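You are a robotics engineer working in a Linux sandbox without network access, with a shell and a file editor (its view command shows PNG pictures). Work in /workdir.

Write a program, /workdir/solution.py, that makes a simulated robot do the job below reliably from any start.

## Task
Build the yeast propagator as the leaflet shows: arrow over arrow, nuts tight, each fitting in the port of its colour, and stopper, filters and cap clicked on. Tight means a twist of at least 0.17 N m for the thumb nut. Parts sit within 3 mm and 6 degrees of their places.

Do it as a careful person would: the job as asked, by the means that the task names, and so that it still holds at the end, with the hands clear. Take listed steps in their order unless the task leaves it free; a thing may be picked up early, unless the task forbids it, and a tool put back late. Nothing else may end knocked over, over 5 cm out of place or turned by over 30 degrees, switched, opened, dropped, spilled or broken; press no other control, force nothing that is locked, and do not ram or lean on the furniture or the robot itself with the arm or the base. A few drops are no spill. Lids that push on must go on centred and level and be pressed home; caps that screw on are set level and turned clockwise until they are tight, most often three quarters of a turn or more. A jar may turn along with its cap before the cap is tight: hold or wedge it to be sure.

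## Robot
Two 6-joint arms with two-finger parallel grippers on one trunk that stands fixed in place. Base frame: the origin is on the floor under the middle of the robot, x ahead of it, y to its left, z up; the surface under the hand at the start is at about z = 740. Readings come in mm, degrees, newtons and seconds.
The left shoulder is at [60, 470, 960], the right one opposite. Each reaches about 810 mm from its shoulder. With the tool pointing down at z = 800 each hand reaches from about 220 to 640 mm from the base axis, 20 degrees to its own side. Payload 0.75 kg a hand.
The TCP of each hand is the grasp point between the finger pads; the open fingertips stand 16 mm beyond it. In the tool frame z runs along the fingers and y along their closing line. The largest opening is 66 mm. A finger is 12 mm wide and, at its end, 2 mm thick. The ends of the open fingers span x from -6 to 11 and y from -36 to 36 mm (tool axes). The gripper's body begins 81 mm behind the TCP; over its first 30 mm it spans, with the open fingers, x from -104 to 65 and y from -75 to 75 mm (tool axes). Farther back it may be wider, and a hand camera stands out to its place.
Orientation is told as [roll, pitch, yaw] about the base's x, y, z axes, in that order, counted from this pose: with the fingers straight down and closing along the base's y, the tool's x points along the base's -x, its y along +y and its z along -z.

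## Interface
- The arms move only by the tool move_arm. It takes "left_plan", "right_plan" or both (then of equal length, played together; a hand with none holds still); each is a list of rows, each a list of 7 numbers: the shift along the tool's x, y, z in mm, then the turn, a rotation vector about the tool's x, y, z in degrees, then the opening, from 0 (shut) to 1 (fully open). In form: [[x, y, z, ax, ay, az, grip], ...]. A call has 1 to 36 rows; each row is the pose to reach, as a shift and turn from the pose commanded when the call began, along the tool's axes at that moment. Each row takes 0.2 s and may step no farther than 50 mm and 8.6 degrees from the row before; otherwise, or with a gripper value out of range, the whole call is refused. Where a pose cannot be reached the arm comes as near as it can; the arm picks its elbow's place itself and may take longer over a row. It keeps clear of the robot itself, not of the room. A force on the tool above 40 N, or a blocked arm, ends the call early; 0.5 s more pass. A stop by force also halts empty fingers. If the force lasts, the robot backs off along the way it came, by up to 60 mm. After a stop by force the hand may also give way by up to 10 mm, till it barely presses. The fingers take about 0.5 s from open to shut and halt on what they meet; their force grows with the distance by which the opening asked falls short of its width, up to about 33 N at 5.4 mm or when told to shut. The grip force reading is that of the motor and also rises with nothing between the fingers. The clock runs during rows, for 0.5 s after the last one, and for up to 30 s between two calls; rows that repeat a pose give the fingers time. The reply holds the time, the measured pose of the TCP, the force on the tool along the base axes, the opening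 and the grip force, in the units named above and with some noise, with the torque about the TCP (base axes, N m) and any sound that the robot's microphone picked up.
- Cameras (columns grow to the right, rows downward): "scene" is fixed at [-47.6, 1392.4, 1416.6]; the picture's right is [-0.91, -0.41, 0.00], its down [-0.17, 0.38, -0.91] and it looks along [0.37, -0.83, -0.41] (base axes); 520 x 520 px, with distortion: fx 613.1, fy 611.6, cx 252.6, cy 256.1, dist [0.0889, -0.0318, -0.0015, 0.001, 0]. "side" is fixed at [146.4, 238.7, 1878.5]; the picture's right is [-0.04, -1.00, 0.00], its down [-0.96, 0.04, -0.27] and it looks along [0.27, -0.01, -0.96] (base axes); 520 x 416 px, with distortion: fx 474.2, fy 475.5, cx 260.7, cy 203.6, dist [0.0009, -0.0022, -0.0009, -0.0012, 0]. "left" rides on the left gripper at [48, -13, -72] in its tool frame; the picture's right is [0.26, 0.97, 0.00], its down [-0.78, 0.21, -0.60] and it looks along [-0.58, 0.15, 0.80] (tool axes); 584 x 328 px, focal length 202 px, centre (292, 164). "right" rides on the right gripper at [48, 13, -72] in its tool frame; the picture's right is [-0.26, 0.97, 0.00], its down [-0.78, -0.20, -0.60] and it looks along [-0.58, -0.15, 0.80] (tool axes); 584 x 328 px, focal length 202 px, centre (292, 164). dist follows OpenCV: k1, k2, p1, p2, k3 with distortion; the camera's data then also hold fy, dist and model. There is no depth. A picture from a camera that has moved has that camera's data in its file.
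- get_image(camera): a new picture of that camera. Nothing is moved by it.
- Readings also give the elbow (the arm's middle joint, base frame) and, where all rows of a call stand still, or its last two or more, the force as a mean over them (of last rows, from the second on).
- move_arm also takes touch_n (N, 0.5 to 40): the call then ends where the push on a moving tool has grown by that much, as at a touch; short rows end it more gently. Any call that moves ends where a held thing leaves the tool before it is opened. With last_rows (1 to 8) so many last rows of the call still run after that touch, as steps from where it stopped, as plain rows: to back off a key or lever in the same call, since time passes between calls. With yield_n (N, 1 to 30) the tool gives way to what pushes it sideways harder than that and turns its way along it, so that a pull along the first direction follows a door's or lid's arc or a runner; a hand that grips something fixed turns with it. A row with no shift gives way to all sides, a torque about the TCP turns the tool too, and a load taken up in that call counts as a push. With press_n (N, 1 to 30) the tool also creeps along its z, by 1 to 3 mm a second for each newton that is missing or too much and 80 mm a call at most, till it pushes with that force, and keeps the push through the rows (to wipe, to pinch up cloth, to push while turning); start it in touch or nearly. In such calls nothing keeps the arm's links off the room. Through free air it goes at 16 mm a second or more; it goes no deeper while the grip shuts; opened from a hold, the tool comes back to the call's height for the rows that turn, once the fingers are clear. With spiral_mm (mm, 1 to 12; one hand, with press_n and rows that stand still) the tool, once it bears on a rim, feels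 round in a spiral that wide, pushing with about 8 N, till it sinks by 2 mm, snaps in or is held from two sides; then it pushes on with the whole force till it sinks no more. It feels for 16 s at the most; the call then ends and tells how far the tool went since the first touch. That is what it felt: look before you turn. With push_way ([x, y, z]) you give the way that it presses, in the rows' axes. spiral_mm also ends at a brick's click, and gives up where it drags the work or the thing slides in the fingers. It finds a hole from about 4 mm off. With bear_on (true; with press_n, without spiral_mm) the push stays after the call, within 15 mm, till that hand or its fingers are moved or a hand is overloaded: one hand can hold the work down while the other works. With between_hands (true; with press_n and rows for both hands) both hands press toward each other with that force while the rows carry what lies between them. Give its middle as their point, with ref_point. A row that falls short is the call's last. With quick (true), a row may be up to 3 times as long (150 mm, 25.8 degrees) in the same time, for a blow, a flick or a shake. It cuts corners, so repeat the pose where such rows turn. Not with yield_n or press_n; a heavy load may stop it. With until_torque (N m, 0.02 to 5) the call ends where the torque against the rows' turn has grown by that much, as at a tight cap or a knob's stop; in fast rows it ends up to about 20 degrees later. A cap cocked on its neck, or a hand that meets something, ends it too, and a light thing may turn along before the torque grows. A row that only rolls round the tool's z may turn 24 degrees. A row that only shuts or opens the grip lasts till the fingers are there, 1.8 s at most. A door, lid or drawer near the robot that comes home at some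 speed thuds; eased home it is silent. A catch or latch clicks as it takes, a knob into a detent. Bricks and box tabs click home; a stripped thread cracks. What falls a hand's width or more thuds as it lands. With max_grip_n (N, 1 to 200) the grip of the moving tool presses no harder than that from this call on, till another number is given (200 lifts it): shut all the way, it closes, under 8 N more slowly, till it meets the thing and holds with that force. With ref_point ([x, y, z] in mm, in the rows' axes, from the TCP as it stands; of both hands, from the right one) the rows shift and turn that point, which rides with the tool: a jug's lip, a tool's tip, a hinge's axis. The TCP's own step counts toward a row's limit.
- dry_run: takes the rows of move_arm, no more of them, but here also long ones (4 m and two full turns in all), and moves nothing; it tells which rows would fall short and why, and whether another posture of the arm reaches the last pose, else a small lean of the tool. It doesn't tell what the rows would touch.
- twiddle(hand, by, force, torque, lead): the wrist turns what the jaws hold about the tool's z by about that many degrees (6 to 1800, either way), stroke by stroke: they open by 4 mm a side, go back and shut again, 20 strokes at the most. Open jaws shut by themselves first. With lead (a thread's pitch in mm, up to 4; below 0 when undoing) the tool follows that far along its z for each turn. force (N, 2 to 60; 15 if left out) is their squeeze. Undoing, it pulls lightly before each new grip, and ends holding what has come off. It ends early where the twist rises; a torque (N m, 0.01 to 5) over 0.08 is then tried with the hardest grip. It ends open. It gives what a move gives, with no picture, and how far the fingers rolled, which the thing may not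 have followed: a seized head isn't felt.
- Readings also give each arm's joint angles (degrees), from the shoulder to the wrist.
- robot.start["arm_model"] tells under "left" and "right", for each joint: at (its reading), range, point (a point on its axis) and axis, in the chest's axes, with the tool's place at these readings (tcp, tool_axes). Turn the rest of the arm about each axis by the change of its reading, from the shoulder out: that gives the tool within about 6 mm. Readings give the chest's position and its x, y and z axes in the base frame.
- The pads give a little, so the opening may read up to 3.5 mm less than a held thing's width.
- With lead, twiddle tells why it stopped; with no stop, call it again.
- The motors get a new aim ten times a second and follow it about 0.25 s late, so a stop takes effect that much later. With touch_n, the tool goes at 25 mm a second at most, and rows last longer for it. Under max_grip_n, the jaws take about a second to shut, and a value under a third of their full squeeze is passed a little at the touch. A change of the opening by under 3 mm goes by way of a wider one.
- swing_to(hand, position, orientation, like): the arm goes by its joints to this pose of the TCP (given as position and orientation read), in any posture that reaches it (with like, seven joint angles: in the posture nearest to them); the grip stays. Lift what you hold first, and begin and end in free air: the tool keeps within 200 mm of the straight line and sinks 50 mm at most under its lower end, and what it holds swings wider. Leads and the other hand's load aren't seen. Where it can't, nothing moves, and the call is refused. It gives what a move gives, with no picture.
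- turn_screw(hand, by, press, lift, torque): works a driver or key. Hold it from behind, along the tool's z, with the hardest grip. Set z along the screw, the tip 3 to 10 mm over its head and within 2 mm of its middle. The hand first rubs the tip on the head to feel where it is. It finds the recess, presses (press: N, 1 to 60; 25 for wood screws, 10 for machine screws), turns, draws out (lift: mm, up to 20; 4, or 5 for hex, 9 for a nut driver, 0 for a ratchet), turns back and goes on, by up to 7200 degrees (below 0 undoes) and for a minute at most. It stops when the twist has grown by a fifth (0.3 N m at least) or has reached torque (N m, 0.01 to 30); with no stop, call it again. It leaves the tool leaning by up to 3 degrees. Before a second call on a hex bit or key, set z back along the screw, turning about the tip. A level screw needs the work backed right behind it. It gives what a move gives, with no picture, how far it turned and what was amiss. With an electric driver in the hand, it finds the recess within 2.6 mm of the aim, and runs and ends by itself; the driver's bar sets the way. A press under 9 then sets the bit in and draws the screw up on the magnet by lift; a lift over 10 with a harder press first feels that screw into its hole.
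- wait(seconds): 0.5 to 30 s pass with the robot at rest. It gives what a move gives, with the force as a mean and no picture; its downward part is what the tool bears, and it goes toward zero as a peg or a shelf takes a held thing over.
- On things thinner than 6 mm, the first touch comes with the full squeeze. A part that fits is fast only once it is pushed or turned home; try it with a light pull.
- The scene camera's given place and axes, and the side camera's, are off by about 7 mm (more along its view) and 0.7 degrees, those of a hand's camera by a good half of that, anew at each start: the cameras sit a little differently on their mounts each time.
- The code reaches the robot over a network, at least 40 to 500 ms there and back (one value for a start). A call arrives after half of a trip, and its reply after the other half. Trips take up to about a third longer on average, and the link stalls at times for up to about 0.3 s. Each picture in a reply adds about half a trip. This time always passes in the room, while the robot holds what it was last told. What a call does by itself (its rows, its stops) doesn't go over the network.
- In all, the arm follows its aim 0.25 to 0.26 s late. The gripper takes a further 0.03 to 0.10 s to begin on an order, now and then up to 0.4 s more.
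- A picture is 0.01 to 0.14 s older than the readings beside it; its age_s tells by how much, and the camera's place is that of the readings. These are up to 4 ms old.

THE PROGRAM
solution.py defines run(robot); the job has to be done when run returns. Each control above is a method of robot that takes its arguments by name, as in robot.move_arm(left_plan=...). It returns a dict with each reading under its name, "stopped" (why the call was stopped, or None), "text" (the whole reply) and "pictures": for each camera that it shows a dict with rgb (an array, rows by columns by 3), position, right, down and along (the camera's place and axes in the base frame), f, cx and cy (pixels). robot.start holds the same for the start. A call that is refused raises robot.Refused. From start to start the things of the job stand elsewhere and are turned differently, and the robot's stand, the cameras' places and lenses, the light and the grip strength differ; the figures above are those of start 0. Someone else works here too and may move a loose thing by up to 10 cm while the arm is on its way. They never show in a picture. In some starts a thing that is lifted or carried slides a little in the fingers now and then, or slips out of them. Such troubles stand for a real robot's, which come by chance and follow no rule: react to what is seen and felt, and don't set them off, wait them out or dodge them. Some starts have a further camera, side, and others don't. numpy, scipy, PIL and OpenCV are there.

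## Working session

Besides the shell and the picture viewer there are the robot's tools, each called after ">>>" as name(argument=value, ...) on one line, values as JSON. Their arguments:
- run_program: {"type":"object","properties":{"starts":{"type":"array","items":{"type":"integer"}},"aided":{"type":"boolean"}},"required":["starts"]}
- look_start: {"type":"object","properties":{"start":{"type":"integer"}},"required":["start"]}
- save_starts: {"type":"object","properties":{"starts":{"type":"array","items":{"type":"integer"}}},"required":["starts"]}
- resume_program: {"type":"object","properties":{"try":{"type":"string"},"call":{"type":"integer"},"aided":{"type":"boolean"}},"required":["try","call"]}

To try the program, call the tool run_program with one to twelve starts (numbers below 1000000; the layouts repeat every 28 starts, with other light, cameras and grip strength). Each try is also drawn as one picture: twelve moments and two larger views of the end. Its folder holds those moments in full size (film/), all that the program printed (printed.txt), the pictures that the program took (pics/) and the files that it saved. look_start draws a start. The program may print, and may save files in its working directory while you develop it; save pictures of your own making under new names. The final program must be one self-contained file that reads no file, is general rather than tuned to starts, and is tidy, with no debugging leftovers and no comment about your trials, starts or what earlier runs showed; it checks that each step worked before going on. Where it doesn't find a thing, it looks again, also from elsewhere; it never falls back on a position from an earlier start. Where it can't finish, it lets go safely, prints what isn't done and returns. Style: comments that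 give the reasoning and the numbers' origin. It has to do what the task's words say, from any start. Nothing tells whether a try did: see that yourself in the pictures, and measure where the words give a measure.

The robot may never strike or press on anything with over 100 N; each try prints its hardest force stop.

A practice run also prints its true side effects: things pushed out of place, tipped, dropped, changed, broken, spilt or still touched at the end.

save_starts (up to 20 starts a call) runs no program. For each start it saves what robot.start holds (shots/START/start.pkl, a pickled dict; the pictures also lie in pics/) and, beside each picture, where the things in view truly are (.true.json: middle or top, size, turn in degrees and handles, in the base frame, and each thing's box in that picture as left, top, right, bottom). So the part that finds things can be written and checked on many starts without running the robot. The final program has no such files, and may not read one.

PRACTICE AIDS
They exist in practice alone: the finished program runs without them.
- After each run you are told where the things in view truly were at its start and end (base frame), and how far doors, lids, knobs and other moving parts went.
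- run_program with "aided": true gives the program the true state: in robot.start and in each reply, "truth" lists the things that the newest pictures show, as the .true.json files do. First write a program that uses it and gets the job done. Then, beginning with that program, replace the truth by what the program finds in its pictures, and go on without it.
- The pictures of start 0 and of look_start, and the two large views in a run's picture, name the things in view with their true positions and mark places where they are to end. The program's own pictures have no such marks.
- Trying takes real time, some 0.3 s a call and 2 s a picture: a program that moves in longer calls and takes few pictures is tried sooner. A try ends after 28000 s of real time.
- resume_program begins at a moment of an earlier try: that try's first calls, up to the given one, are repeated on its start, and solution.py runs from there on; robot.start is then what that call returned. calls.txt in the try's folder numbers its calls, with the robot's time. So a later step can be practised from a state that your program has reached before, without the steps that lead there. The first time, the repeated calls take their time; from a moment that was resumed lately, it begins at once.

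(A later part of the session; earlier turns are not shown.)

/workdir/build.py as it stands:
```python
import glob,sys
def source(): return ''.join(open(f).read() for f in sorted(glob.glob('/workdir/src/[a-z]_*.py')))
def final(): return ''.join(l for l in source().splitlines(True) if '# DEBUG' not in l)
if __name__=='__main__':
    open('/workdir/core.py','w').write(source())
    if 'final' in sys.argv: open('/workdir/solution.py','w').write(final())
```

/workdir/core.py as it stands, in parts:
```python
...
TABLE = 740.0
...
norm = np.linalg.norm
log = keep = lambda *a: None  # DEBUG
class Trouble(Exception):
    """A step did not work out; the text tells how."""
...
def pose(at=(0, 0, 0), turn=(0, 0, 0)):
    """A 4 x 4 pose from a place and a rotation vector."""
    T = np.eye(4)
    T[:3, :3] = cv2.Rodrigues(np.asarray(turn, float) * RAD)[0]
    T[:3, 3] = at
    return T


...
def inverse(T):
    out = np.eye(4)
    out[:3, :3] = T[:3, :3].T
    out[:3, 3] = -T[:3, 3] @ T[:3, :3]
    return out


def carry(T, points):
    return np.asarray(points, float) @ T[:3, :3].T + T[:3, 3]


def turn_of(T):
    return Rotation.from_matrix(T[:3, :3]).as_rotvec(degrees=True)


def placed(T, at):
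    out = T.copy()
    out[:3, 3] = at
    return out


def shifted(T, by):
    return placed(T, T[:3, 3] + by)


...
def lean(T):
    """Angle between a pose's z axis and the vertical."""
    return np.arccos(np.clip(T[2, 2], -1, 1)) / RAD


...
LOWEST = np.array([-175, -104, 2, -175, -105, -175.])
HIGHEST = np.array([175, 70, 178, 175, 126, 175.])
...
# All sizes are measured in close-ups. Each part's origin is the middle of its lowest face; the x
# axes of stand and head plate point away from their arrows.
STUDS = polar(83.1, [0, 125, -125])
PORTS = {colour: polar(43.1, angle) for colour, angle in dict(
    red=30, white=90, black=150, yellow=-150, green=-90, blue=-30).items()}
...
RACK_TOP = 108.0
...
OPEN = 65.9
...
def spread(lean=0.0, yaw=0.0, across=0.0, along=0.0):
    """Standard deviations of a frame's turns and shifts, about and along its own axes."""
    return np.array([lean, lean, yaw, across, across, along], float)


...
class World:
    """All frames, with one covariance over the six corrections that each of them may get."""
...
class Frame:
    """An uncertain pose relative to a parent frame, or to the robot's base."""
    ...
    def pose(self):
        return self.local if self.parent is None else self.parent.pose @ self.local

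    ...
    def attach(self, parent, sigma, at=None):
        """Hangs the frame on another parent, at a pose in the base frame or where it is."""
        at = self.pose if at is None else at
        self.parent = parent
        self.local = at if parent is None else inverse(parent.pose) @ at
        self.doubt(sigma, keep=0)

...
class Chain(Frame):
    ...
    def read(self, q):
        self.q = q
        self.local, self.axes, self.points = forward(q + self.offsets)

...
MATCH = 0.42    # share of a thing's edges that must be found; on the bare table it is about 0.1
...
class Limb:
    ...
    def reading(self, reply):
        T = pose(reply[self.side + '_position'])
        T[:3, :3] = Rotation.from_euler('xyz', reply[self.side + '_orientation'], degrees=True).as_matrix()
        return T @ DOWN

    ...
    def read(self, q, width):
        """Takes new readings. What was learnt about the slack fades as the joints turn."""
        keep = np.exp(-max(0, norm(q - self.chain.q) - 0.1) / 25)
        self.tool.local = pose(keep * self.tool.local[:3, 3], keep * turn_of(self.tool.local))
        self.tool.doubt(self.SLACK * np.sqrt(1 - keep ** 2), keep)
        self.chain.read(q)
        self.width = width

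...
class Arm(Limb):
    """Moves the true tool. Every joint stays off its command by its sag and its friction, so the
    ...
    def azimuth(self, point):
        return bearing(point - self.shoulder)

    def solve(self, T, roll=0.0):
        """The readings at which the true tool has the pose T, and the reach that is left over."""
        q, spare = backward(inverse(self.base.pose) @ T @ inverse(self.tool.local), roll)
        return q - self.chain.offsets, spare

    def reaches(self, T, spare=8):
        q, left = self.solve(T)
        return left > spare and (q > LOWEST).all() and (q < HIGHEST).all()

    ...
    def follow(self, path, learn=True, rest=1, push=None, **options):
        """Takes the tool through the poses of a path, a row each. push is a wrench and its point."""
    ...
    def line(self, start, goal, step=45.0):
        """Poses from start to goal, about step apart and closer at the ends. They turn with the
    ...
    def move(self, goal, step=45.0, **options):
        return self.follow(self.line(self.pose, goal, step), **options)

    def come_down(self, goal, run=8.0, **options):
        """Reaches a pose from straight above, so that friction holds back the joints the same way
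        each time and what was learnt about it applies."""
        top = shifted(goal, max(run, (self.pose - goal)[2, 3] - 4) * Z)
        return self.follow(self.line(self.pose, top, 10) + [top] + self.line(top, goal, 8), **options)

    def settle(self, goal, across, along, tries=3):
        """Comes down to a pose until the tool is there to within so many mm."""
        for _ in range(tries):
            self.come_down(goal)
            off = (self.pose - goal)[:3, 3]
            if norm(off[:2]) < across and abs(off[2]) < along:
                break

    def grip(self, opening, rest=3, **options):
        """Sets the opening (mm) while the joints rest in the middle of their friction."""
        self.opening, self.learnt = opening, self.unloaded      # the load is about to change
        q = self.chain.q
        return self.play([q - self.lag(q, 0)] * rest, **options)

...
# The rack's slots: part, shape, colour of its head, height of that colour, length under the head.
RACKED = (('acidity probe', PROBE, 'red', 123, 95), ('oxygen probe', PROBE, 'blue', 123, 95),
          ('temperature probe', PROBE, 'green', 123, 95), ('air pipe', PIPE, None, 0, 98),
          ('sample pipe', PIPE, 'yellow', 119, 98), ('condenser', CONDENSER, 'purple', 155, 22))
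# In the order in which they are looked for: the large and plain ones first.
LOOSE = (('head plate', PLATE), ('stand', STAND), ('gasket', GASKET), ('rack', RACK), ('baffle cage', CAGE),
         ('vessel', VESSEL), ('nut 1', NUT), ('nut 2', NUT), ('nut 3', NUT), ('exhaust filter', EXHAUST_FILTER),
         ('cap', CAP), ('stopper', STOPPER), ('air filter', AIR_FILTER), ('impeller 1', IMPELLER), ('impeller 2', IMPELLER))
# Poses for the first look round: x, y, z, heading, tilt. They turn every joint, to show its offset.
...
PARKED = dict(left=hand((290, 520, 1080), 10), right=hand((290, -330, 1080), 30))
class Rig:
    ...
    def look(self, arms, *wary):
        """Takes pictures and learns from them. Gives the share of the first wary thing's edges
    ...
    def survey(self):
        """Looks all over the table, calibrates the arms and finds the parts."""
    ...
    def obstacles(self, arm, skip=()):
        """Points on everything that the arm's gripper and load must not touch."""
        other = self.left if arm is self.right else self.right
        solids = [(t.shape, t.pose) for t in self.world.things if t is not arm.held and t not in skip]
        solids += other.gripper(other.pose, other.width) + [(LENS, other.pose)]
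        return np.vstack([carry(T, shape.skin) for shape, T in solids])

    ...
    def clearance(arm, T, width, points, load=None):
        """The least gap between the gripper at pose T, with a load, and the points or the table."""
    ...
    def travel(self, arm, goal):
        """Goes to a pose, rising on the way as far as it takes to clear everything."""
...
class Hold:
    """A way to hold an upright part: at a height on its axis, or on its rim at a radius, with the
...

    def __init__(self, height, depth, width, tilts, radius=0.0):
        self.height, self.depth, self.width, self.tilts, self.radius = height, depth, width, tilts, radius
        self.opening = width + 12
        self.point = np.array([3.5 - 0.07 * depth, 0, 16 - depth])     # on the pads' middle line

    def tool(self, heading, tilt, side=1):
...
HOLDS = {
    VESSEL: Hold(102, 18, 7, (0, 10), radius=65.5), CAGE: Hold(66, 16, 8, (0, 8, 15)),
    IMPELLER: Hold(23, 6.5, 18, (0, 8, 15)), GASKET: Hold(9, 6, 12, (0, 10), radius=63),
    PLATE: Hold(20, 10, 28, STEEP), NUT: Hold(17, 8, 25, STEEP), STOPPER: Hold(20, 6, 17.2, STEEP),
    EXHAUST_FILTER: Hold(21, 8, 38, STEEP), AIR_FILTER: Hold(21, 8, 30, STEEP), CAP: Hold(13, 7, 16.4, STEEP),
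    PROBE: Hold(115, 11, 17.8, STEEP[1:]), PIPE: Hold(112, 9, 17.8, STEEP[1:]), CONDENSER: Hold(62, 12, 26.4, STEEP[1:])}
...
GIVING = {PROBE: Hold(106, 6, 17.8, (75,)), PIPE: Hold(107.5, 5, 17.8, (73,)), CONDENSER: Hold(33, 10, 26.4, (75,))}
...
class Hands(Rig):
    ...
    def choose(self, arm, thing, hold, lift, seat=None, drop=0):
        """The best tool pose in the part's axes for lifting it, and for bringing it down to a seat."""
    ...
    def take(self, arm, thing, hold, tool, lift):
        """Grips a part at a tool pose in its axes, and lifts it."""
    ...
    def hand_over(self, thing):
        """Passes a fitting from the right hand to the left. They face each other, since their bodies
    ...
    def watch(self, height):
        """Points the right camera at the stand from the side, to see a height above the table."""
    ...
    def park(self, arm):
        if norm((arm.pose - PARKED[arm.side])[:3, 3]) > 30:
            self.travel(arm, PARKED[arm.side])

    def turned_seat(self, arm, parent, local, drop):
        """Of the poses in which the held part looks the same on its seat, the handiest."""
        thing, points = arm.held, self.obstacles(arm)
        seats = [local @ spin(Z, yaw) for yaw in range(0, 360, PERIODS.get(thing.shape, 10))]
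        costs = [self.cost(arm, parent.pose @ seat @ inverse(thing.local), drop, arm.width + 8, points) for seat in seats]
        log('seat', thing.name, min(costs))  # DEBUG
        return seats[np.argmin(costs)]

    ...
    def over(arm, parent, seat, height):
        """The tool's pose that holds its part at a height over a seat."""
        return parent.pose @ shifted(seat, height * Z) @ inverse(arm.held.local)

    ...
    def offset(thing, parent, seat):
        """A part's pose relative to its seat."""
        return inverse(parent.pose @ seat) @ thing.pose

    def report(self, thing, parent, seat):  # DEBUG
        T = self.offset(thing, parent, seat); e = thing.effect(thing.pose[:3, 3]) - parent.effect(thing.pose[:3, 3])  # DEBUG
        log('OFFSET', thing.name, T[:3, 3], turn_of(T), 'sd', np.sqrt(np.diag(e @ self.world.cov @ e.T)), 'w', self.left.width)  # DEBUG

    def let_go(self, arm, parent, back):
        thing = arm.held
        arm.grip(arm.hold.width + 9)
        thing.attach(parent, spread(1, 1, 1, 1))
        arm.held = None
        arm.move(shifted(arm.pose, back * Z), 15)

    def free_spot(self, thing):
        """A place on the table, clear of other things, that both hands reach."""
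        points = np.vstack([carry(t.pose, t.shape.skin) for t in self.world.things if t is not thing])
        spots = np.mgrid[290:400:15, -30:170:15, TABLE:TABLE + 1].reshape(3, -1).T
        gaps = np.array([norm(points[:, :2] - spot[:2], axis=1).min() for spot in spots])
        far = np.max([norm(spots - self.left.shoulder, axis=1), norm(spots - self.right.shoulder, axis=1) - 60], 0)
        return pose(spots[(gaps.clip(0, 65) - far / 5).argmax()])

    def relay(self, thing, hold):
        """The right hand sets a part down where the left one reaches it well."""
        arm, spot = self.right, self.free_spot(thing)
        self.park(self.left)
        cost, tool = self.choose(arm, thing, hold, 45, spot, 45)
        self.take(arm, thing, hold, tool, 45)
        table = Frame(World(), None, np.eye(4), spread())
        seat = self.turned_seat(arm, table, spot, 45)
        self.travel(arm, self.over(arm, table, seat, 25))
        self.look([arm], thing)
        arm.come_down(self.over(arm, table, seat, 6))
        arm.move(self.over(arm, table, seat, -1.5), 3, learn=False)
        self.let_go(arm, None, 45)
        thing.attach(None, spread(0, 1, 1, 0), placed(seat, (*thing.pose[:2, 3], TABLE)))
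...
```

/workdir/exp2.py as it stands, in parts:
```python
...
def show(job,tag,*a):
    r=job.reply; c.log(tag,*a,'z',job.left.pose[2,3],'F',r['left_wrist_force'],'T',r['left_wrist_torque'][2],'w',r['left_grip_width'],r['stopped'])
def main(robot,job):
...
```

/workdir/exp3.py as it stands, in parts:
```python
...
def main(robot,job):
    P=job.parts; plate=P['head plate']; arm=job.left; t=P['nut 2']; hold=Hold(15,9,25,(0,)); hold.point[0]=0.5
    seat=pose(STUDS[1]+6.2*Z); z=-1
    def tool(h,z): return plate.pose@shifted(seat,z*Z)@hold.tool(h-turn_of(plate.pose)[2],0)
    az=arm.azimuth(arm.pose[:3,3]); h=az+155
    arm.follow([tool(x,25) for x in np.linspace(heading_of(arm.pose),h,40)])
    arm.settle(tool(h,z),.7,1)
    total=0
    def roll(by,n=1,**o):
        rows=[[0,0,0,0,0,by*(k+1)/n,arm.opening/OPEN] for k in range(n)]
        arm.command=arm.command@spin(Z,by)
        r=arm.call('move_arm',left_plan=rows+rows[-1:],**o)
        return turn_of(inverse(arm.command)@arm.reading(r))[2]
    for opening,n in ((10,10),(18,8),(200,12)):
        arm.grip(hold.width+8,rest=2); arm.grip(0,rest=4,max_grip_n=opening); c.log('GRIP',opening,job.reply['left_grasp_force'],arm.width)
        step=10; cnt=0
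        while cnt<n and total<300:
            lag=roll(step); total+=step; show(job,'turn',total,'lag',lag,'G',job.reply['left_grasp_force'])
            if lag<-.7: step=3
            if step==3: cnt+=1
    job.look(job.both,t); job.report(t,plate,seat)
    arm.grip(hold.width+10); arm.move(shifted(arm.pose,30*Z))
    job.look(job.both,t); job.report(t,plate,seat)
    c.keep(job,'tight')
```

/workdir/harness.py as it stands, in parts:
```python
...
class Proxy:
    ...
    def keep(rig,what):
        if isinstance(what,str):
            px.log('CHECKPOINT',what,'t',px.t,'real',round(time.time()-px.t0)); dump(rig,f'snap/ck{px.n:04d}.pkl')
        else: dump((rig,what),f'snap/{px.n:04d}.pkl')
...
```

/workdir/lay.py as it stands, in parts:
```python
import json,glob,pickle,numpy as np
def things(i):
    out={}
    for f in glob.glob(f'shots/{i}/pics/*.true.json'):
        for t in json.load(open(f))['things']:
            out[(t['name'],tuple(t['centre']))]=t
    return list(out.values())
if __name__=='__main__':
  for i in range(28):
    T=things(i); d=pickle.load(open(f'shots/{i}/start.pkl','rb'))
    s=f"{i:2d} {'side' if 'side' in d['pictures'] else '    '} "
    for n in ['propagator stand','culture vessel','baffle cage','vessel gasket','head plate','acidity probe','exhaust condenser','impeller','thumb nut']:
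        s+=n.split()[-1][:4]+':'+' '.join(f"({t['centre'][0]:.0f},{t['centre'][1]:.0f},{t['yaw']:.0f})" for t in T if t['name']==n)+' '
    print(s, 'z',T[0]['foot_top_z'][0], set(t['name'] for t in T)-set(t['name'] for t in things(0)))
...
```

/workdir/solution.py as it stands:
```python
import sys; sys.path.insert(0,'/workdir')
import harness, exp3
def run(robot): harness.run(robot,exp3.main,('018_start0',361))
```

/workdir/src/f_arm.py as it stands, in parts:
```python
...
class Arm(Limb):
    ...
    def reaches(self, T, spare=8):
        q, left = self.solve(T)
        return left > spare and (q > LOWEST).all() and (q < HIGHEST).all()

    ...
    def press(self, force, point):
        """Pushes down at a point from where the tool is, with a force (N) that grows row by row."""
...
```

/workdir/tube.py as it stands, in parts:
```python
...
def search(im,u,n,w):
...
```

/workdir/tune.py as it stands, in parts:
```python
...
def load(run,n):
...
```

```bash
cd /workdir; python - <<'EOF'
import pickle
d=pickle.load(open('shots/0/start.pkl','rb'))
print(d['arm_model']['left']['range'],d['arm_model']['right']['range'])
EOF
python - <<'EOF'
s=open('/workdir/src/h_hands.py').read()
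i=s.index("    def let_go(self")
s=s[:i]+'''    def let_go(self, arm, parent, back):
        thing = arm.held
        arm.grip(arm.hold.width + 9, rest=2)
        thing.attach(parent, spread(1, 1, 1, 1))
        arm.held = None
        arm.move(shifted(arm.pose, back * Z), 15)

    def free_spot(self, thing):
        """A place on the table, clear of other things, that both hands reach."""
        points = np.vstack([carry(t.pose, t.shape.skin) for t in self.world.things if t is not thing])
        spots = np.mgrid[290:400:15, -30:170:15, TABLE:TABLE + 1].reshape(3, -1).T
        gaps = np.array([norm(points[:, :2] - spot[:2], axis=1).min() for spot in spots])
        far = np.max([norm(spots - self.left.shoulder, axis=1), norm(spots - self.right.shoulder, axis=1) - 60], 0)
        return pose(spots[(gaps.clip(0, 65) - far / 5).argmax()])

    def set_down(self, arm):
        """Stands the held part on the table where both hands reach it."""
        thing, table = arm.held, Frame(World(), None, np.eye(4), spread())
        seat = self.turned_seat(arm, table, self.free_spot(thing), 45)
        self.travel(arm, self.over(arm, table, seat, 25))
        self.look([arm], thing)
        arm.come_down(self.over(arm, table, seat, 6))
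        arm.move(self.over(arm, table, seat, -1.5), 3, learn=False)
        self.let_go(arm, None, 45)
        thing.attach(None, spread(0, 1, 1, 0), placed(seat, (*thing.pose[:2, 3], TABLE)))
        thing.play = spread(0, 3, 4, 0)
        self.look([arm], thing)
'''
s=s.replace('''    def __init__(self, height, depth, width, tilts, radius=0.0):
        self.height, self.depth, self.width, self.tilts, self.radius = height, depth, width, tilts, radius
        self.opening = width + 12
        self.point = np.array([3.5 - 0.07 * depth, 0, 16 - depth])     # on the pads' middle line
''','''    def __init__(self, height, depth, width, tilts, radius=0.0, rolling=False):
        self.height, self.depth, self.width, self.tilts, self.radius = height, depth, width, tilts, radius
        self.opening = width + 12
        # On the pads' middle line, or for rolling on the axis of the last joint.
        self.point = np.array([0 if rolling else 3.5 - 0.07 * depth, 0, 16 - depth])
''')
open('/workdir/src/h_hands.py','w').write(s)
EOF
cat > src/i_job.py <<'EOF'


# ---------------------------------------------------------------------------- the job

class Step:
    """A part's seat on another part. mouth is the height over the seat at which the two first meet.
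    At early the fingers can go no deeper, and the part slides the rest. push is the force that
    sends it home, and fit how far off the middle it may enter."""

    def __init__(self, name, onto, at, mouth, yaw=0.0, early=0.0, push=0.0, fit=0.6, clicks=False):
        self.name, self.onto, self.seat, self.mouth = name, onto, pose(at, yaw * Z), mouth
        self.early, self.push, self.fit, self.clicks = early, push, fit, clicks


THREAD = 5.2        # a nut slides down its stud to this height over the plate; the pitch is 1 mm
BODY = (Step('vessel', 'stand', 34 * Z, 11, fit=0.8),
        Step('baffle cage', 'stand', 39 * Z, 100, yaw=45, fit=1.0),
        Step('impeller 1', 'baffle cage', 12 * Z, 66, yaw=-15, early=16),
        Step('impeller 2', 'baffle cage', 40 * Z, 38, yaw=-15),
        Step('gasket', 'stand', 131 * Z, 12, early=4, fit=0.8),
        Step('head plate', 'stand', 143 * Z, 20))
NUTS = tuple(Step(f'nut {k + 1}', 'head plate', stud + (5.2 + THREAD) * Z, 8, push=4) for k, stud in enumerate(STUDS))
FITTINGS = (Step('air pipe', 'head plate', PORTS['white'] - 84 * Z, 98, push=10, fit=1.2),
            Step('sample pipe', 'head plate', PORTS['yellow'] - 84 * Z, 98, push=10, fit=1.2),
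            Step('stopper', 'head plate', PORTS['black'] + 3 * Z, 11, push=12, clicks=True),
            Step('acidity probe', 'head plate', PORTS['red'] - 81 * Z, 95, push=10),
            Step('oxygen probe', 'head plate', PORTS['blue'] - 81 * Z, 95, push=10),
            Step('temperature probe', 'head plate', PORTS['green'] - 81 * Z, 95, push=10),
            Step('condenser', 'head plate', 6 * Z, 22, push=10),
            Step('cap', 'sample pipe', 120 * Z, 11, push=12, clicks=True),
            Step('air filter', 'air pipe', 120 * Z, 11, push=12, clicks=True),
            Step('exhaust filter', 'condenser', 72.4 * Z, 11, push=12, clicks=True))
ROLLING, SWINGING = Hold(16, 9, 25, (0,), rolling=True), Hold(17, 8, 25, (20, 30))


class Job(Hands):
    """The leaflet's steps, each with its checks."""

    def __init__(self, robot):
        super().__init__(robot)
        self.done, self.lost = [], set()

    def fetch(self, step):
        """Takes a part with the left hand, or with the right one where the left can't get at it."""
        thing, left, right = self.parts[step.name], self.left, self.right
        hold, racked = HOLDS[thing.shape], thing.parent is self.parts['rack']
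        lift = RACK_TOP + 12 - thing.local[2, 3] if racked else 45
        seat = self.parts[step.onto].pose @ shifted(step.seat, step.early * Z)
        if norm(thing.middle - right.pose[:3, 3]) < 330 or thing.middle[1] < 100:
            self.park(right)
        cost, tool = self.choose(left, thing, hold, lift, seat, step.mouth + 10 - step.early)
        if cost > 8:
            self.park(left)
            giving = GIVING.get(thing.shape, hold)
            other_cost, other_tool = self.choose(right, thing, giving, lift)
            if other_cost + 5 < cost:
                return self.take(right, thing, giving, other_tool, lift)
        if np.isinf(cost):
            raise Trouble(f'neither hand reaches the {thing.name}')
        self.take(left, thing, hold, tool, lift)

    def pass_on(self, thing):
        if thing.shape in GIVING:
            self.hand_over(thing)
        else:
            self.set_down(self.right)

    def align(self, step, seat):
        """Brings the held part just over the mouth, until both cameras show it in line."""
        arm, thing, parent = self.left, self.parts[step.name], self.parts[step.onto]
        self.travel(arm, self.over(arm, parent, seat, step.mouth + 25))
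        self.watch(max(150, (parent.pose @ seat)[2, 3] + step.mouth + 10 - TABLE))
        for height in (10, 4, 4, 4, 4, 4, 4):
            if self.look(self.both, thing, parent) < MATCH:
                raise Trouble(f'the {thing.name} does not show in the fingers')
            self.report(thing, parent, seat)  # DEBUG
            off = self.offset(thing, parent, seat)
            if off[2, 3] < step.mouth + 7 and norm(off[:2, 3]) < step.fit and lean(off) < 1.2:
                return
            arm.come_down(self.over(arm, parent, seat, step.mouth + height))

    def insert(self, step):
        """Lowers the held part onto its seat, presses it home and lets go."""
        arm, thing, parent = self.left, self.parts[step.name], self.parts[step.onto]
        seat = self.turned_seat(arm, parent, shifted(step.seat, step.early * Z), step.mouth + 10 - step.early)
        seat = shifted(seat, -step.early * Z)

        def lower(height, pace):
            arm.move(self.over(arm, parent, seat, height), pace, learn=False)
            self.report(thing, parent, seat)  # DEBUG
            return self.offset(thing, parent, seat)[2, 3]

        self.align(step, seat)
        if lower(step.mouth - 8, 4) > step.mouth - 2.5 and not step.clicks:
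            self.look(self.both, thing)  # DEBUG
            lower(step.mouth + 10, 8)
            raise Trouble(f'the {thing.name} does not enter')
        lower(step.early or -2, 8)
        clicked = False
        for force in (step.push, 1.6 * step.push, 2.3 * step.push) if step.push else ():
            clicked = 'click' in arm.press(force, thing.pose[:3, 3])['text']
            self.report(thing, parent, seat)  # DEBUG
            if clicked or not step.clicks:
                break
        self.look(self.both, thing)  # DEBUG
        self.report(thing, parent, seat)  # DEBUG
        self.let_go(arm, parent, 40)
        thing.attach(parent, spread(0.5, 2, 1, 1.5), parent.pose @ seat)
        thing.play = spread(2, 3, 2, 5)
        share = self.look(self.both, thing)
        self.report(thing, parent, seat)  # DEBUG
        off = self.offset(thing, parent, seat)
        if share < MATCH or norm(off[:3, 3]) > 3 or lean(off) > 4:
            log('DOUBT', thing.name)  # DEBUG
        thing.play = spread(1, 0, 1, 1)
        self.done.append(step.name)

    def mount(self, step):
        thing = self.parts[step.name]
        while step.name not in self.done:
            if thing is self.left.held:
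                self.insert(step)
            elif thing is self.right.held:
                self.pass_on(thing)
            elif thing in self.lost:
                self.search(thing)
            else:
                self.fetch(step)
            keep(self, step.name)  # DEBUG

    # ------------------------------------------------------------------------ the nuts

    def stroke(self, nut):
        """Tool poses, 5 degrees apart, of the widest clockwise stroke round a nut."""
        arm, points, runs = self.left, self.obstacles(self.left, skip=[nut]), []
        upright = placed(nut.parent.pose, nut.pose[:3, 3])
        middle = arm.azimuth(nut.middle) - turn_of(upright)[2]
        for hold, span in ((ROLLING, 150), (SWINGING, 80)):
            for tilt in hold.tilts:
                tools = [upright @ hold.tool(middle - k, tilt) for k in range(-span, span + 1, 5)]
                runs += [list(run) for fits, run in itertools.groupby(
                    tools, lambda T: arm.reaches(T, 18) and self.clearance(arm, T, hold.opening, points) > 3) if fits]
        if max(map(len, runs), default=0) < 8:
            raise Trouble(f'the hand has no room to turn {nut.name}')
        return max(runs, key=len)

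    def run_down(self, nut, turns):
        """Spins a nut down its stud by so many turns."""
        arm, tools, sunk = self.left, self.stroke(nut), 0.0
        skip = 4 if len(tools) > 40 else 3
        log('stroke', nut.name, len(tools) * 5, lean(tools[0]))  # DEBUG
        arm.opening = SWINGING.opening
        self.travel(arm, shifted(tools[0], 25 * Z))
        self.look([arm], nut)
        tools = self.stroke(nut)
        arm.settle(tools[0], 1.2, 1.5)
        while True:
            count = min(len(tools) - 1, int(np.ceil((turns - sunk) * 72)))
            picks = np.linspace(0, count, count // skip + 2).round().astype(int)
            arm.grip(0, rest=3)
            reply = arm.follow([shifted(tools[k], -(sunk + k / 72 + 1.5) * Z) for k in picks[1:]], learn=False, quick=True)
            log('ran', sunk, 'twist', self.twist(reply), 'w', arm.width)  # DEBUG
            sunk += count / 72
            arm.grip(SWINGING.opening, rest=2)
            if sunk >= turns:
                break
            arm.follow([shifted(tools[k], -sunk * Z) for k in picks[-2::-1]], learn=False, quick=True)
        arm.move(shifted(arm.pose, 25 * Z), 15)
        nut.local = shifted(nut.local, -sunk * Z)
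        self.look([arm], nut)
        self.report(nut, nut.parent, placed(nut.local, (*nut.local[:2, 3], 5.2)))  # DEBUG

    def twist(self, reply):
        arm = self.left
        along = -np.dot(reply['left_wrist_torque'], arm.pose[:3, 2])
        return along / -arm.pose[2, 2], turn_of(inverse(arm.reading(reply)) @ arm.command)[2]

    def tighten(self, nut, force, limit):
        arm, tools = self.left, self.stroke(nut)
        arm.opening = SWINGING.opening
        self.travel(arm, shifted(tools[0], 25 * Z))
        self.look([arm], nut)
        tools = self.stroke(nut)
        arm.settle(tools[0], 1.2, 1.5)
        high = 0
        for stroke in range(8):
            arm.grip(0, rest=4, max_grip_n=force)
            k = 0
            while k < len(tools) - 1 and high < 5:
                k = min(k + (4 if high == 0 else 1), len(tools) - 1)
                twist, lag = self.twist(arm.follow([tools[k]], learn=False, rest=2, quick=True))
                log('tighten', nut.name, stroke, k * 5, 'twist', twist, 'lag', lag, 'G', self.reply['left_grasp_force'])
                high += (twist > 0.16) + 4 * (twist > limit)
            arm.grip(SWINGING.opening, rest=2, max_grip_n=200)
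            if high >= 5:
                break
            arm.follow(tools[::-3] + tools[:1], learn=False, quick=True)
        arm.move(shifted(arm.pose, 25 * Z), 15)
        self.look([arm], nut)
        self.report(nut, nut.parent, placed(nut.local, (*nut.local[:2, 3], 5.2)))  # DEBUG

    def build(self):
        for step in BODY:
            self.mount(step)
        for step in NUTS:
            if step.name not in self.done:
                self.mount(step)
                self.park(self.right)
                self.run_down(self.parts[step.name], THREAD - 0.4)
                keep(self, 'run down')  # DEBUG
        if 'tight' not in self.done:
            for step, force in zip(NUTS, (12, 18, 200)):
                self.tighten(self.parts[step.name], force, 0.45)
            self.done.append('tight')
            keep(self, 'tight')  # DEBUG
        for step in FITTINGS:
            self.mount(step)
        self.park(self.right)
        self.park(self.left)
EOF
python build.py; cat > exp4.py <<'EOF'
import core as c
def main(robot,job):
    if job is None:
        job=c.Job(robot); job.survey(); c.keep(job,'survey')
    else: job.reply=robot.start
    job.build()
EOF
```

```text
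[[-175.0, 175.0], [-104.0, 70.0], [0.0, 0.0], [2.0, 178.0], [-175.0, 175.0], [-105.0, 126.0], [-175.0, 175.0]] [[-175.0, 175.0], [-104.0, 70.0], [0.0, 0.0], [2.0, 178.0], [-175.0, 175.0], [-105.0, 126.0], [-175.0, 175.0]]
```

```bash
cd /workdir; cat t11.py; python - <<'EOF'
s=open('/workdir/src/f_arm.py').read()
s=s.replace("return left > spare and (q > LOWEST).all() and (q < HIGHEST).all()","return left > spare and (q > LOWEST + 6).all() and (q < HIGHEST - 6).all()")
open('/workdir/src/f_arm.py','w').write(s)
import lay
print(lay.things(0)[0]); print([ (t['name'],t['centre'],t['yaw']) for t in lay.things(3)])
EOF
```

```text
import sys,time,types
from dv import *
def offline(run):
    L=load(run); rig=c.Rig(types.SimpleNamespace(start=L[0])); V=[]
    for i,h,p in pics(L):
        rig.reply=L[i]['last']; rig.note(); V.append(getattr(rig,h).view(p))
    return rig,V
TRUE={'stand':'propagator stand','vessel':'culture vessel','gasket':'vessel gasket','nut':'thumb nut','condenser':'exhaust condenser'}
def errors(rig,s):
    E={}
    for t in rig.world.things:
        n=t.name.rstrip(' 123'); n=TRUE.get(n,n)
        d=[(t.middle[:2]-x['centre'][:2],x['yaw']) for x in lay.things(s) if x['name']==n]
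        if d: E[t.name]=min(d,key=lambda v:np.hypot(*v[0]))
    m=np.mean([v[0] for v in E.values()],0)
    return f"mean{m} worst {max((round(np.hypot(*(v[0]-m)),1),k) for k,v in E.items())} yaw "+' '.join(f"{c.wrap(c.turn_of(rig.parts[k].pose)[2]-E[k][1]-o,p):.1f}" for k,o,p in (('stand',90,360),('head plate',90,360),('baffle cage',45,90),('impeller 1',0,60),('impeller 2',0,60)) if k in E)
def one(s):
    out=[]; c.log=lambda *a: out.append(a)
    rig,V=offline(f'008_start{s}'); t=time.time(); miss=rig.calibrate(V)
    r=f'{s} t{time.time()-t:.0f} missing {miss} {errors(rig,s)}\n'
    for a in rig.world.arms: r+='   '+params(a)+'\n'
    r+='   '+' '.join(f'{a[1][:5]}:'+'/'.join(f'{x:.2f},{y:.2f}' for x,y in sorted(a[2],key=lambda r:-r[0]-2*r[1])[:2]).replace('0.','.') for a in out if a[0]=='locate')
    r+='\n   '+str([a[1:4] for a in out if a[0]=='moved'])
    return r
if __name__=='__main__':
    from multiprocessing import Pool
    cv2.setNumThreads(1)
    for r in Pool(2).map(one,list(map(int,sys.argv[1:]))): print(r)
{'name': 'propagator stand', 'centre': [506.0, 259.0, 821.0], 'size': [200.0, 200.0, 161.0], 'yaw': -90.0, 'tilt': 0, 'foot_top_z': [740.0, 901.0], 'box': [245, 117, 324, 220]}
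[('propagator stand', [526.0, 255.0, 821.0], -90.0), ('culture vessel', [354.0, 458.0, 792.0], -95.0), ('baffle cage', [316.0, 182.0, 782.0], -91.0), ('impeller', [402.0, 47.0, 754.0], -61.0), ('impeller', [308.0, -56.0, 754.0], -92.0), ('vessel gasket', [343.0, 645.0, 746.0], -84.0), ('head plate', [554.0, 522.0, 754.0], -89.0), ('acidity probe', [551.0, 26.0, 820.0], -60.0), ('oxygen probe', [574.0, -14.0, 820.0], -60.0), ('temperature probe', [596.0, -54.0, 820.0], -60.0), ('air pipe', [619.0, -94.0, 815.0], -60.0), ('sample pipe', [642.0, -134.0, 815.0], -60.0), ('exhaust condenser', [664.0, -175.0, 867.0], -60.0), ('thumb nut', [293.0, 84.0, 752.0], 31.0), ('thumb nut', [430.0, -59.0, 752.0], 7.0), ('thumb nut', [400.0, -197.0, 752.0], 11.0)]
```

```bash
cd /workdir; python build.py; cat > plan.py <<'EOF'
"""offline dry run of all plans on the true layouts"""
import sys,types,pickle,time,traceback,harness,lay
import core as c, numpy as np
from core import *
np.set_printoptions(precision=0)
def build(s):
    d=pickle.load(open(f'shots/{s}/start.pkl','rb')); job=Job(types.SimpleNamespace(start=d,Refused=KeyError)); P=job.parts
    T=lay.things(s); cnt={}
    N={'propagator stand':('stand',90),'culture vessel':('vessel',0),'vessel gasket':('gasket',0),'head plate':('head plate',90),'baffle cage':('baffle cage',45),'impeller':('impeller ',0),'thumb nut':('nut ',0),'acidity probe':('rack',0)}
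    for t in T:
        if t['name'] in N:
            n,o=N[t['name']]
            if n[-1]==' ': cnt[n]=cnt.get(n,0)+1; n+=str(cnt[n])
            P[n].local=pose((*t['centre'][:2],TABLE),Z*(t['yaw']+o))
    if not P['rack'].local[2,3]:
        t=[t for t in T if t['name']=='exhaust condenser'][0]; P['rack'].local=pose((*t['centre'][:2],TABLE),Z*t['yaw'])@pose(-230*X)
    job.world.things+=[t for t in P.values() if t.pose[2,3]>700]
    rng=np.random.default_rng(s)
    for t in P.values():
        if t.pose[2,3]<700:
            pts=np.vstack([carry(k.pose,k.shape.skin) for k in job.world.things])
            while True:
                p=rng.uniform((290,-280),(520,120))
                if norm(pts[:,:2]-p,axis=1).min()>50: break
            t.local=pose((*p,TABLE)); job.world.things.append(t)
    for a in job.both: a.read(a.solve(PARKED[a.side])[0],OPEN)
    return job
def one(s):
    job=build(s); out=[]; st=dict(gap=99,spare=99,n=0)
    def follow(arm,path,**o):
        pts=job.obstacles(arm,skip=[st['thing']]); q=arm.chain.q
        for T in path:
            q,sp=arm.solve(T,q[3]); st['spare']=min(st['spare'],sp)
            if not((q>LOWEST).all() and (q<HIGHEST).all()): out.append(f'!LIMIT {arm.side} {q}')
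            g=job.clearance(arm,T,arm.width,pts)
            st['gap']=min(st['gap'],g)
        arm.read(q,arm.opening or arm.width); st['n']+=len(path)+4
        return dict(text='click',left_wrist_torque=[0,0,.5])
    def grip(arm,o,**k):
        arm.opening=o; arm.width=o or {**HOLDS}[st['thing'].shape].width-1
    Arm.follow=follow; Arm.grip=grip; Arm.press=lambda a,f,p: dict(text='click')
    job.look=lambda *a:1.0; job.report=lambda *a:0; job.twist=lambda r:(1,1); job.reply={'left_grasp_force':0,'right_grasp_force':0}
    def log(*a):
        if a[0]=='choose': st['c'].append(f"{a[1][0]}{min(a[3]):.0f}/{np.argmin(a[3])}")
        if a[0]=='seat': st['c'].append(f"s{a[2]:.0f}")
        if a[0]=='stroke': st['c'].append(f"k{a[2]}")
    c.log=log
    t0=time.time()
    for step in BODY+NUTS+FITTINGS:
        st.update(thing=job.parts[step.name],gap=99,spare=99,c=[])
        try:
            job.mount(step)
            if step in NUTS: job.park(job.right); job.run_down(st['thing'],4.8)
        except Trouble as e:
            out.append(f'!{step.name}: {e} {st["c"]}')
            for a in job.both: a.held=None; a.read(a.solve(PARKED[a.side])[0],OPEN)
            st['thing'].attach(job.parts[step.onto],spread(),job.parts[step.onto].pose@step.seat); continue
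        bad=st['gap']<2.5 or st['spare']<5
        out.append(('!' if bad else '')+step.name[:3]+':'+','.join(st['c'])+(f" gap{st['gap']:.0f} sp{st['spare']:.0f}" if bad else ''))
    return f"{s} t{time.time()-t0:.0f} rows{st['n']} "+' '.join(o for o in out if VERB or o[0]=='!')
VERB='-v' in sys.argv
if __name__=='__main__':
    from multiprocessing import Pool
    S=[int(a) for a in sys.argv[1:] if a[0]!='-'] or range(28)
    for r in Pool(2).imap(one,S): print(r,flush=True)
EOF
time python plan.py -v 0 8 22 26
```

```text
0 t23 rows4539 ves:l0/0,s0 baf:l1/0,s1 imp:l1/0,s1 imp:l4/2,s0 !gas:l4/0,s5 gap-0 sp51 hea:l1/0,s0 nut:l1/1,s0,k165 nut:l3/3,s0,k305 nut:linf/0,r0/0,s0,l0/0,s0,k305 !air:linf/0,r13/0,s0 gap0 sp48 !sam:linf/0,r12/0,s0 gap0 sp48 !sto:l11/0,rinf/0,s6 gap1 sp8 aci:l4/2,s1 oxy:l6/3,s2 !tem:linf/0,r12/0,s0 gap0 sp48 con:linf/0,r12/0,s0 cap:linf/0,r0/0,s0,l2/0,s2 air:linf/0,r0/0,s0,l1/0,s1 exh:linf/0,r0/0,s0,l0/0,s0
8 t24 rows5237 ves:l0/0,s0 baf:l3/1,s2 imp:linf/0,r0/0,s0,l2/0,s1 imp:linf/0,r0/0,s0,l1/0,s1 !gas:l4/0,s5 gap-0 sp16 hea:l2/1,s0 nut:l3/4,s0,k95 nut:linf/0,r0/0,s0,l0/0,s0,k305 nut:linf/0,r0/0,s0,l1/1,s0,k165 !air:linf/0,r13/0,s0 gap0 sp54 !sam:linf/0,r12/0,s0 gap0 sp57 !sto:linf/0,r0/0,s0,l6/0,s6 gap1 sp31 !aci:linf/0,r12/0,s0 gap0 sp23 !oxy:linf/0,r12/0,s0 gap0 sp16 !tem:linf/0,r11/0,s0 gap0 sp35 con:linf/0,r12/0,s0 cap:linf/0,r0/0,s0,l3/0,s3 air:l58/4,r2/2,s0,l1/0,s1 exh:l3/2,s0
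22 t24 rows4356 ves:l0/0,s0 baf:l1/0,s1 imp:l1/0,s1 imp:l1/0,s1 !gas:l4/0,s5 gap-0 sp15 hea:l1/0,s1 nut:l1/1,s0,k305 nut:l0/0,s0,k305 nut:l2/2,s0,k305 !air:linf/0,r15/0,s0 gap0 sp13 !sam:linf/0,r13/0,s0 gap0 sp13 !sto:linf/0,r0/0,s0,l6/0,s6 gap1 sp13 aci:l4/2,s1 oxy:l5/3,s1 !tem:linf/0,r31/0,s0 gap-2 sp13 con:linf/0,r13/0,s0 cap:l4/1,s3 air:linf/0,r0/0,s0,l1/0,s1 exh:linf/0,r0/0,s0,l0/0,s0
26 t25 rows5176 !vessel: the left arm finds no free way ['l0/0', 's0'] baf:l2/1,s2 imp:linf/0,r0/0,s0,l2/0,s2 imp:linf/0,r0/0,s0,l2/0,s2 !gas:l5/1,s5 gap-0 sp12 hea:l2/1,s0 nut:l3/3,s0,k95 nut:linf/0,r0/0,s0,l0/0,s0,k305 nut:linf/0,r0/0,s0,l1/1,s0,k145 !air:linf/0,r14/0,s0 gap0 sp57 !sam:linf/0,r13/0,s0 gap0 sp57 !sto:linf/0,r0/0,s0,l6/0,s6 gap1 sp33 !aci:linf/0,r49/0,s0 gap-7 sp21 !oxy:linf/0,r12/0,s0 gap0 sp12 !tem:linf/0,r11/0,s0 gap0 sp22 con:linf/0,r13/0,s0 cap:linf/0,r0/0,s0,l5/1,s4 air:linf/0,r0/0,s0,l1/0,s1 exh:l4/4,s0
real	0m49.176s
user	1m33.366s
sys	0m0.626s
```

```bash
cd /workdir; python - <<'EOF'
s=open('src/i_job.py').read()
s=s.replace('''    sends it home, and fit how far off the middle it may enter."""

    def __init__(self, name, onto, at, mouth, yaw=0.0, early=0.0, push=0.0, fit=0.6, clicks=False):
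        self.name, self.onto, self.seat, self.mouth = name, onto, pose(at, yaw * Z), mouth
        self.early, self.push, self.fit, self.clicks = early, push, fit, clicks
''','''    sends it home, fit how far off the middle it may enter, and top the height from which it comes."""

    def __init__(self, name, onto, at, mouth, yaw=0.0, early=0.0, push=0.0, fit=0.6, clicks=False, top=None):
        self.name, self.onto, self.seat, self.mouth = name, onto, pose(at, yaw * Z), mouth
        self.early, self.push, self.fit, self.clicks = early, push, fit, clicks
        self.drop = (top or mouth + 15) - early
''')
s=s.replace("34 * Z, 11, fit=0.8)","34 * Z, 11, fit=0.8, top=135)")
s=s.replace("step.mouth + 10 - step.early","step.drop")
a="""Step('air pipe', 'head plate', PORTS['white'] - 84 * Z, 98, push=10, fit=1.2)"""
b="""Step('sample pipe', 'head plate', PORTS['yellow'] - 84 * Z, 98, push=10, fit=1.2)"""
s=s.replace(a,'@@').replace(b,a).replace('@@',b)
a="""Step('acidity probe', 'head plate', PORTS['red'] - 81 * Z, 95, push=10)"""
b="""Step('temperature probe', 'head plate', PORTS['green'] - 81 * Z, 95, push=10)"""
s=s.replace(a,'@@').replace(b,a).replace('@@',b)
open('src/i_job.py','w').write(s)
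s=open('plan.py').read()
s=s.replace("bad=st['gap']<2.5 or st['spare']<5","bad=st['gap']<-.5 or st['spare']<5 or any(x[0] in 'rs' and float(x[1:].split('/')[0])>17 for x in st['c'])")
open('plan.py','w').write(s)
EOF
python build.py; time python plan.py
```

```text
0 t21 rows4641 !sto:l11/0,rinf/0,s6 gap1 sp8
1 t21 rows4575 !tem:linf/0,r32/0,s0 gap-2 sp8
2 t21 rows5056 
3 t20 rows4525 !sto:l10/0,rinf/0,s6 gap1 sp24
4 t22 rows4550 
5 t21 rows4725 !aci:linf/0,r33/0,s0 gap-2 sp36
6 t21 rows4761 
7 t24 rows5307 
8 t21 rows5243 
9 t21 rows4916 
10 t23 rows5190 
11 t21 rows4662 !imp:linf/0,r0/0,sinf,l1/0,s1 gap4 sp8
12 t22 rows4747 
13 t24 rows5200 
14 t23 rows4996 
15 t22 rows4637 
16 t21 rows4603 
17 t22 rows4893 
18 t20 rows4603 
19 t21 rows5046 
20 t21 rows4635 
21 t21 rows4864 
22 t21 rows4360 !tem:linf/0,r31/0,s0 gap-2 sp13
23 t20 rows4636 
24 t21 rows4735 
25 t21 rows5041 
26 t20 rows5271 !aci:linf/0,r26/0,s0 gap-1 sp21
27 t21 rows5040 
real	5m2.880s
user	9m55.830s
sys	0m1.211s
```

```bash
cd /workdir; cat > t16.py <<'EOF'
from plan import *
np.set_printoptions(precision=1)
for s,name,gone in ((1,'temperature probe',2),(22,'temperature probe',2),(5,'acidity probe',4),(26,'acidity probe',4)):
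    job=build(s); P=job.parts; t=P[name]; arm=job.right
    for n in ['vessel','baffle cage','impeller 1','impeller 2','nut 1','nut 2','nut 3','stopper']+['sample pipe','air pipe','temperature probe','oxygen probe'][:gone]: job.world.things.remove(P[n])
    P['head plate'].local=P['stand'].local@pose(143*Z)
    print(s,name,t.pose[:3,3],'rack',turn_of(P['rack'].pose)[2],'az',arm.azimuth(t.middle),'dist',norm((t.middle-arm.shoulder)[:2]),'left',norm((t.middle-job.left.shoulder)[:2]))
    h=GIVING[t.shape]
    for hd in range(-60,60,5):
        T=t.pose@h.tool(arm.azimuth(t.middle)+hd-turn_of(t.pose)[2],75)
        if arm.reaches(T,5):
            g=sorted((round(job.clearance(arm,T,h.opening,carry(k.pose,k.shape.skin)),1),k.name) for k in job.world.things if k is not t)[:2]
            print('  ',hd,round(arm.solve(T)[1]),round(arm.solve(shifted(T,107*Z))[1]),round(arm.solve(T)[0][4]),[(float(a),b) for a,b in g])
EOF
python t16.py
```

```text
1 temperature probe [614.   59.4 753. ] rack -100.0 az 43.69786484346573 dist 766.2929666013251 left 689.5920965495843
   -10 36 34 -16 [(-1.3, 'rack'), (11.6, 'condenser')]
   -5 39 37 -12 [(-1.6, 'rack'), (3.0, 'condenser')]
   0 40 38 -11 [(-6.4, 'condenser'), (-1.6, 'rack')]
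   5 39 37 -12 [(-12.9, 'condenser'), (-1.9, 'rack')]
   10 36 34 -16 [(-13.3, 'condenser'), (-6.5, 'rack')]
22 temperature probe [601.4  67.7 753. ] rack -100.99999999999999 az 44.80061783847144 dist 763.0689127921578 left 674.5490370009535
   -10 39 37 -16 [(-2.0, 'rack'), (8.1, 'condenser')]
   -5 42 40 -13 [(-1.9, 'rack'), (-0.9, 'condenser')]
   0 43 41 -11 [(-10.4, 'condenser'), (-1.4, 'rack')]
   5 42 40 -13 [(-14.1, 'condenser'), (-4.7, 'rack')]
   10 39 37 -16 [(-11.3, 'condenser'), (-9.9, 'rack')]
5 acidity probe [607.  70. 753.] rack -94.99999999999999 az 44.63103503904217 dist 768.6410085338929 left 677.64961447639
   -5 36 35 -11 [(-1.6, 'rack'), (37.2, 'head plate')]
   0 37 36 -10 [(-1.9, 'rack'), (41.1, 'head plate')]
   5 36 35 -11 [(-1.3, 'rack'), (45.8, 'head plate')]
26 acidity probe [679. -50. 753.] rack -112.0 az 34.157430963989476 dist 748.0381006339182 left 808.4311968250606
   -20 42 40 -28 [(-0.5, 'rack'), (50.0, 'air filter')]
   -15 49 47 -23 [(-1.2, 'rack'), (50.0, 'air filter')]
   -10 54 52 -19 [(-1.3, 'rack'), (50.0, 'air filter')]
   -5 57 55 -16 [(-1.7, 'rack'), (50.0, 'air filter')]
   0 58 56 -15 [(-1.9, 'rack'), (46.1, 'condenser')]
   5 57 55 -16 [(-3.7, 'rack'), (50.0, 'air filter')]
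   10 54 52 -19 [(-9.2, 'rack'), (47.9, 'condenser')]
   15 49 47 -23 [(-15.7, 'rack'), (29.1, 'condenser')]
   20 42 40 -28 [(-16.2, 'rack'), (9.8, 'condenser')]
```

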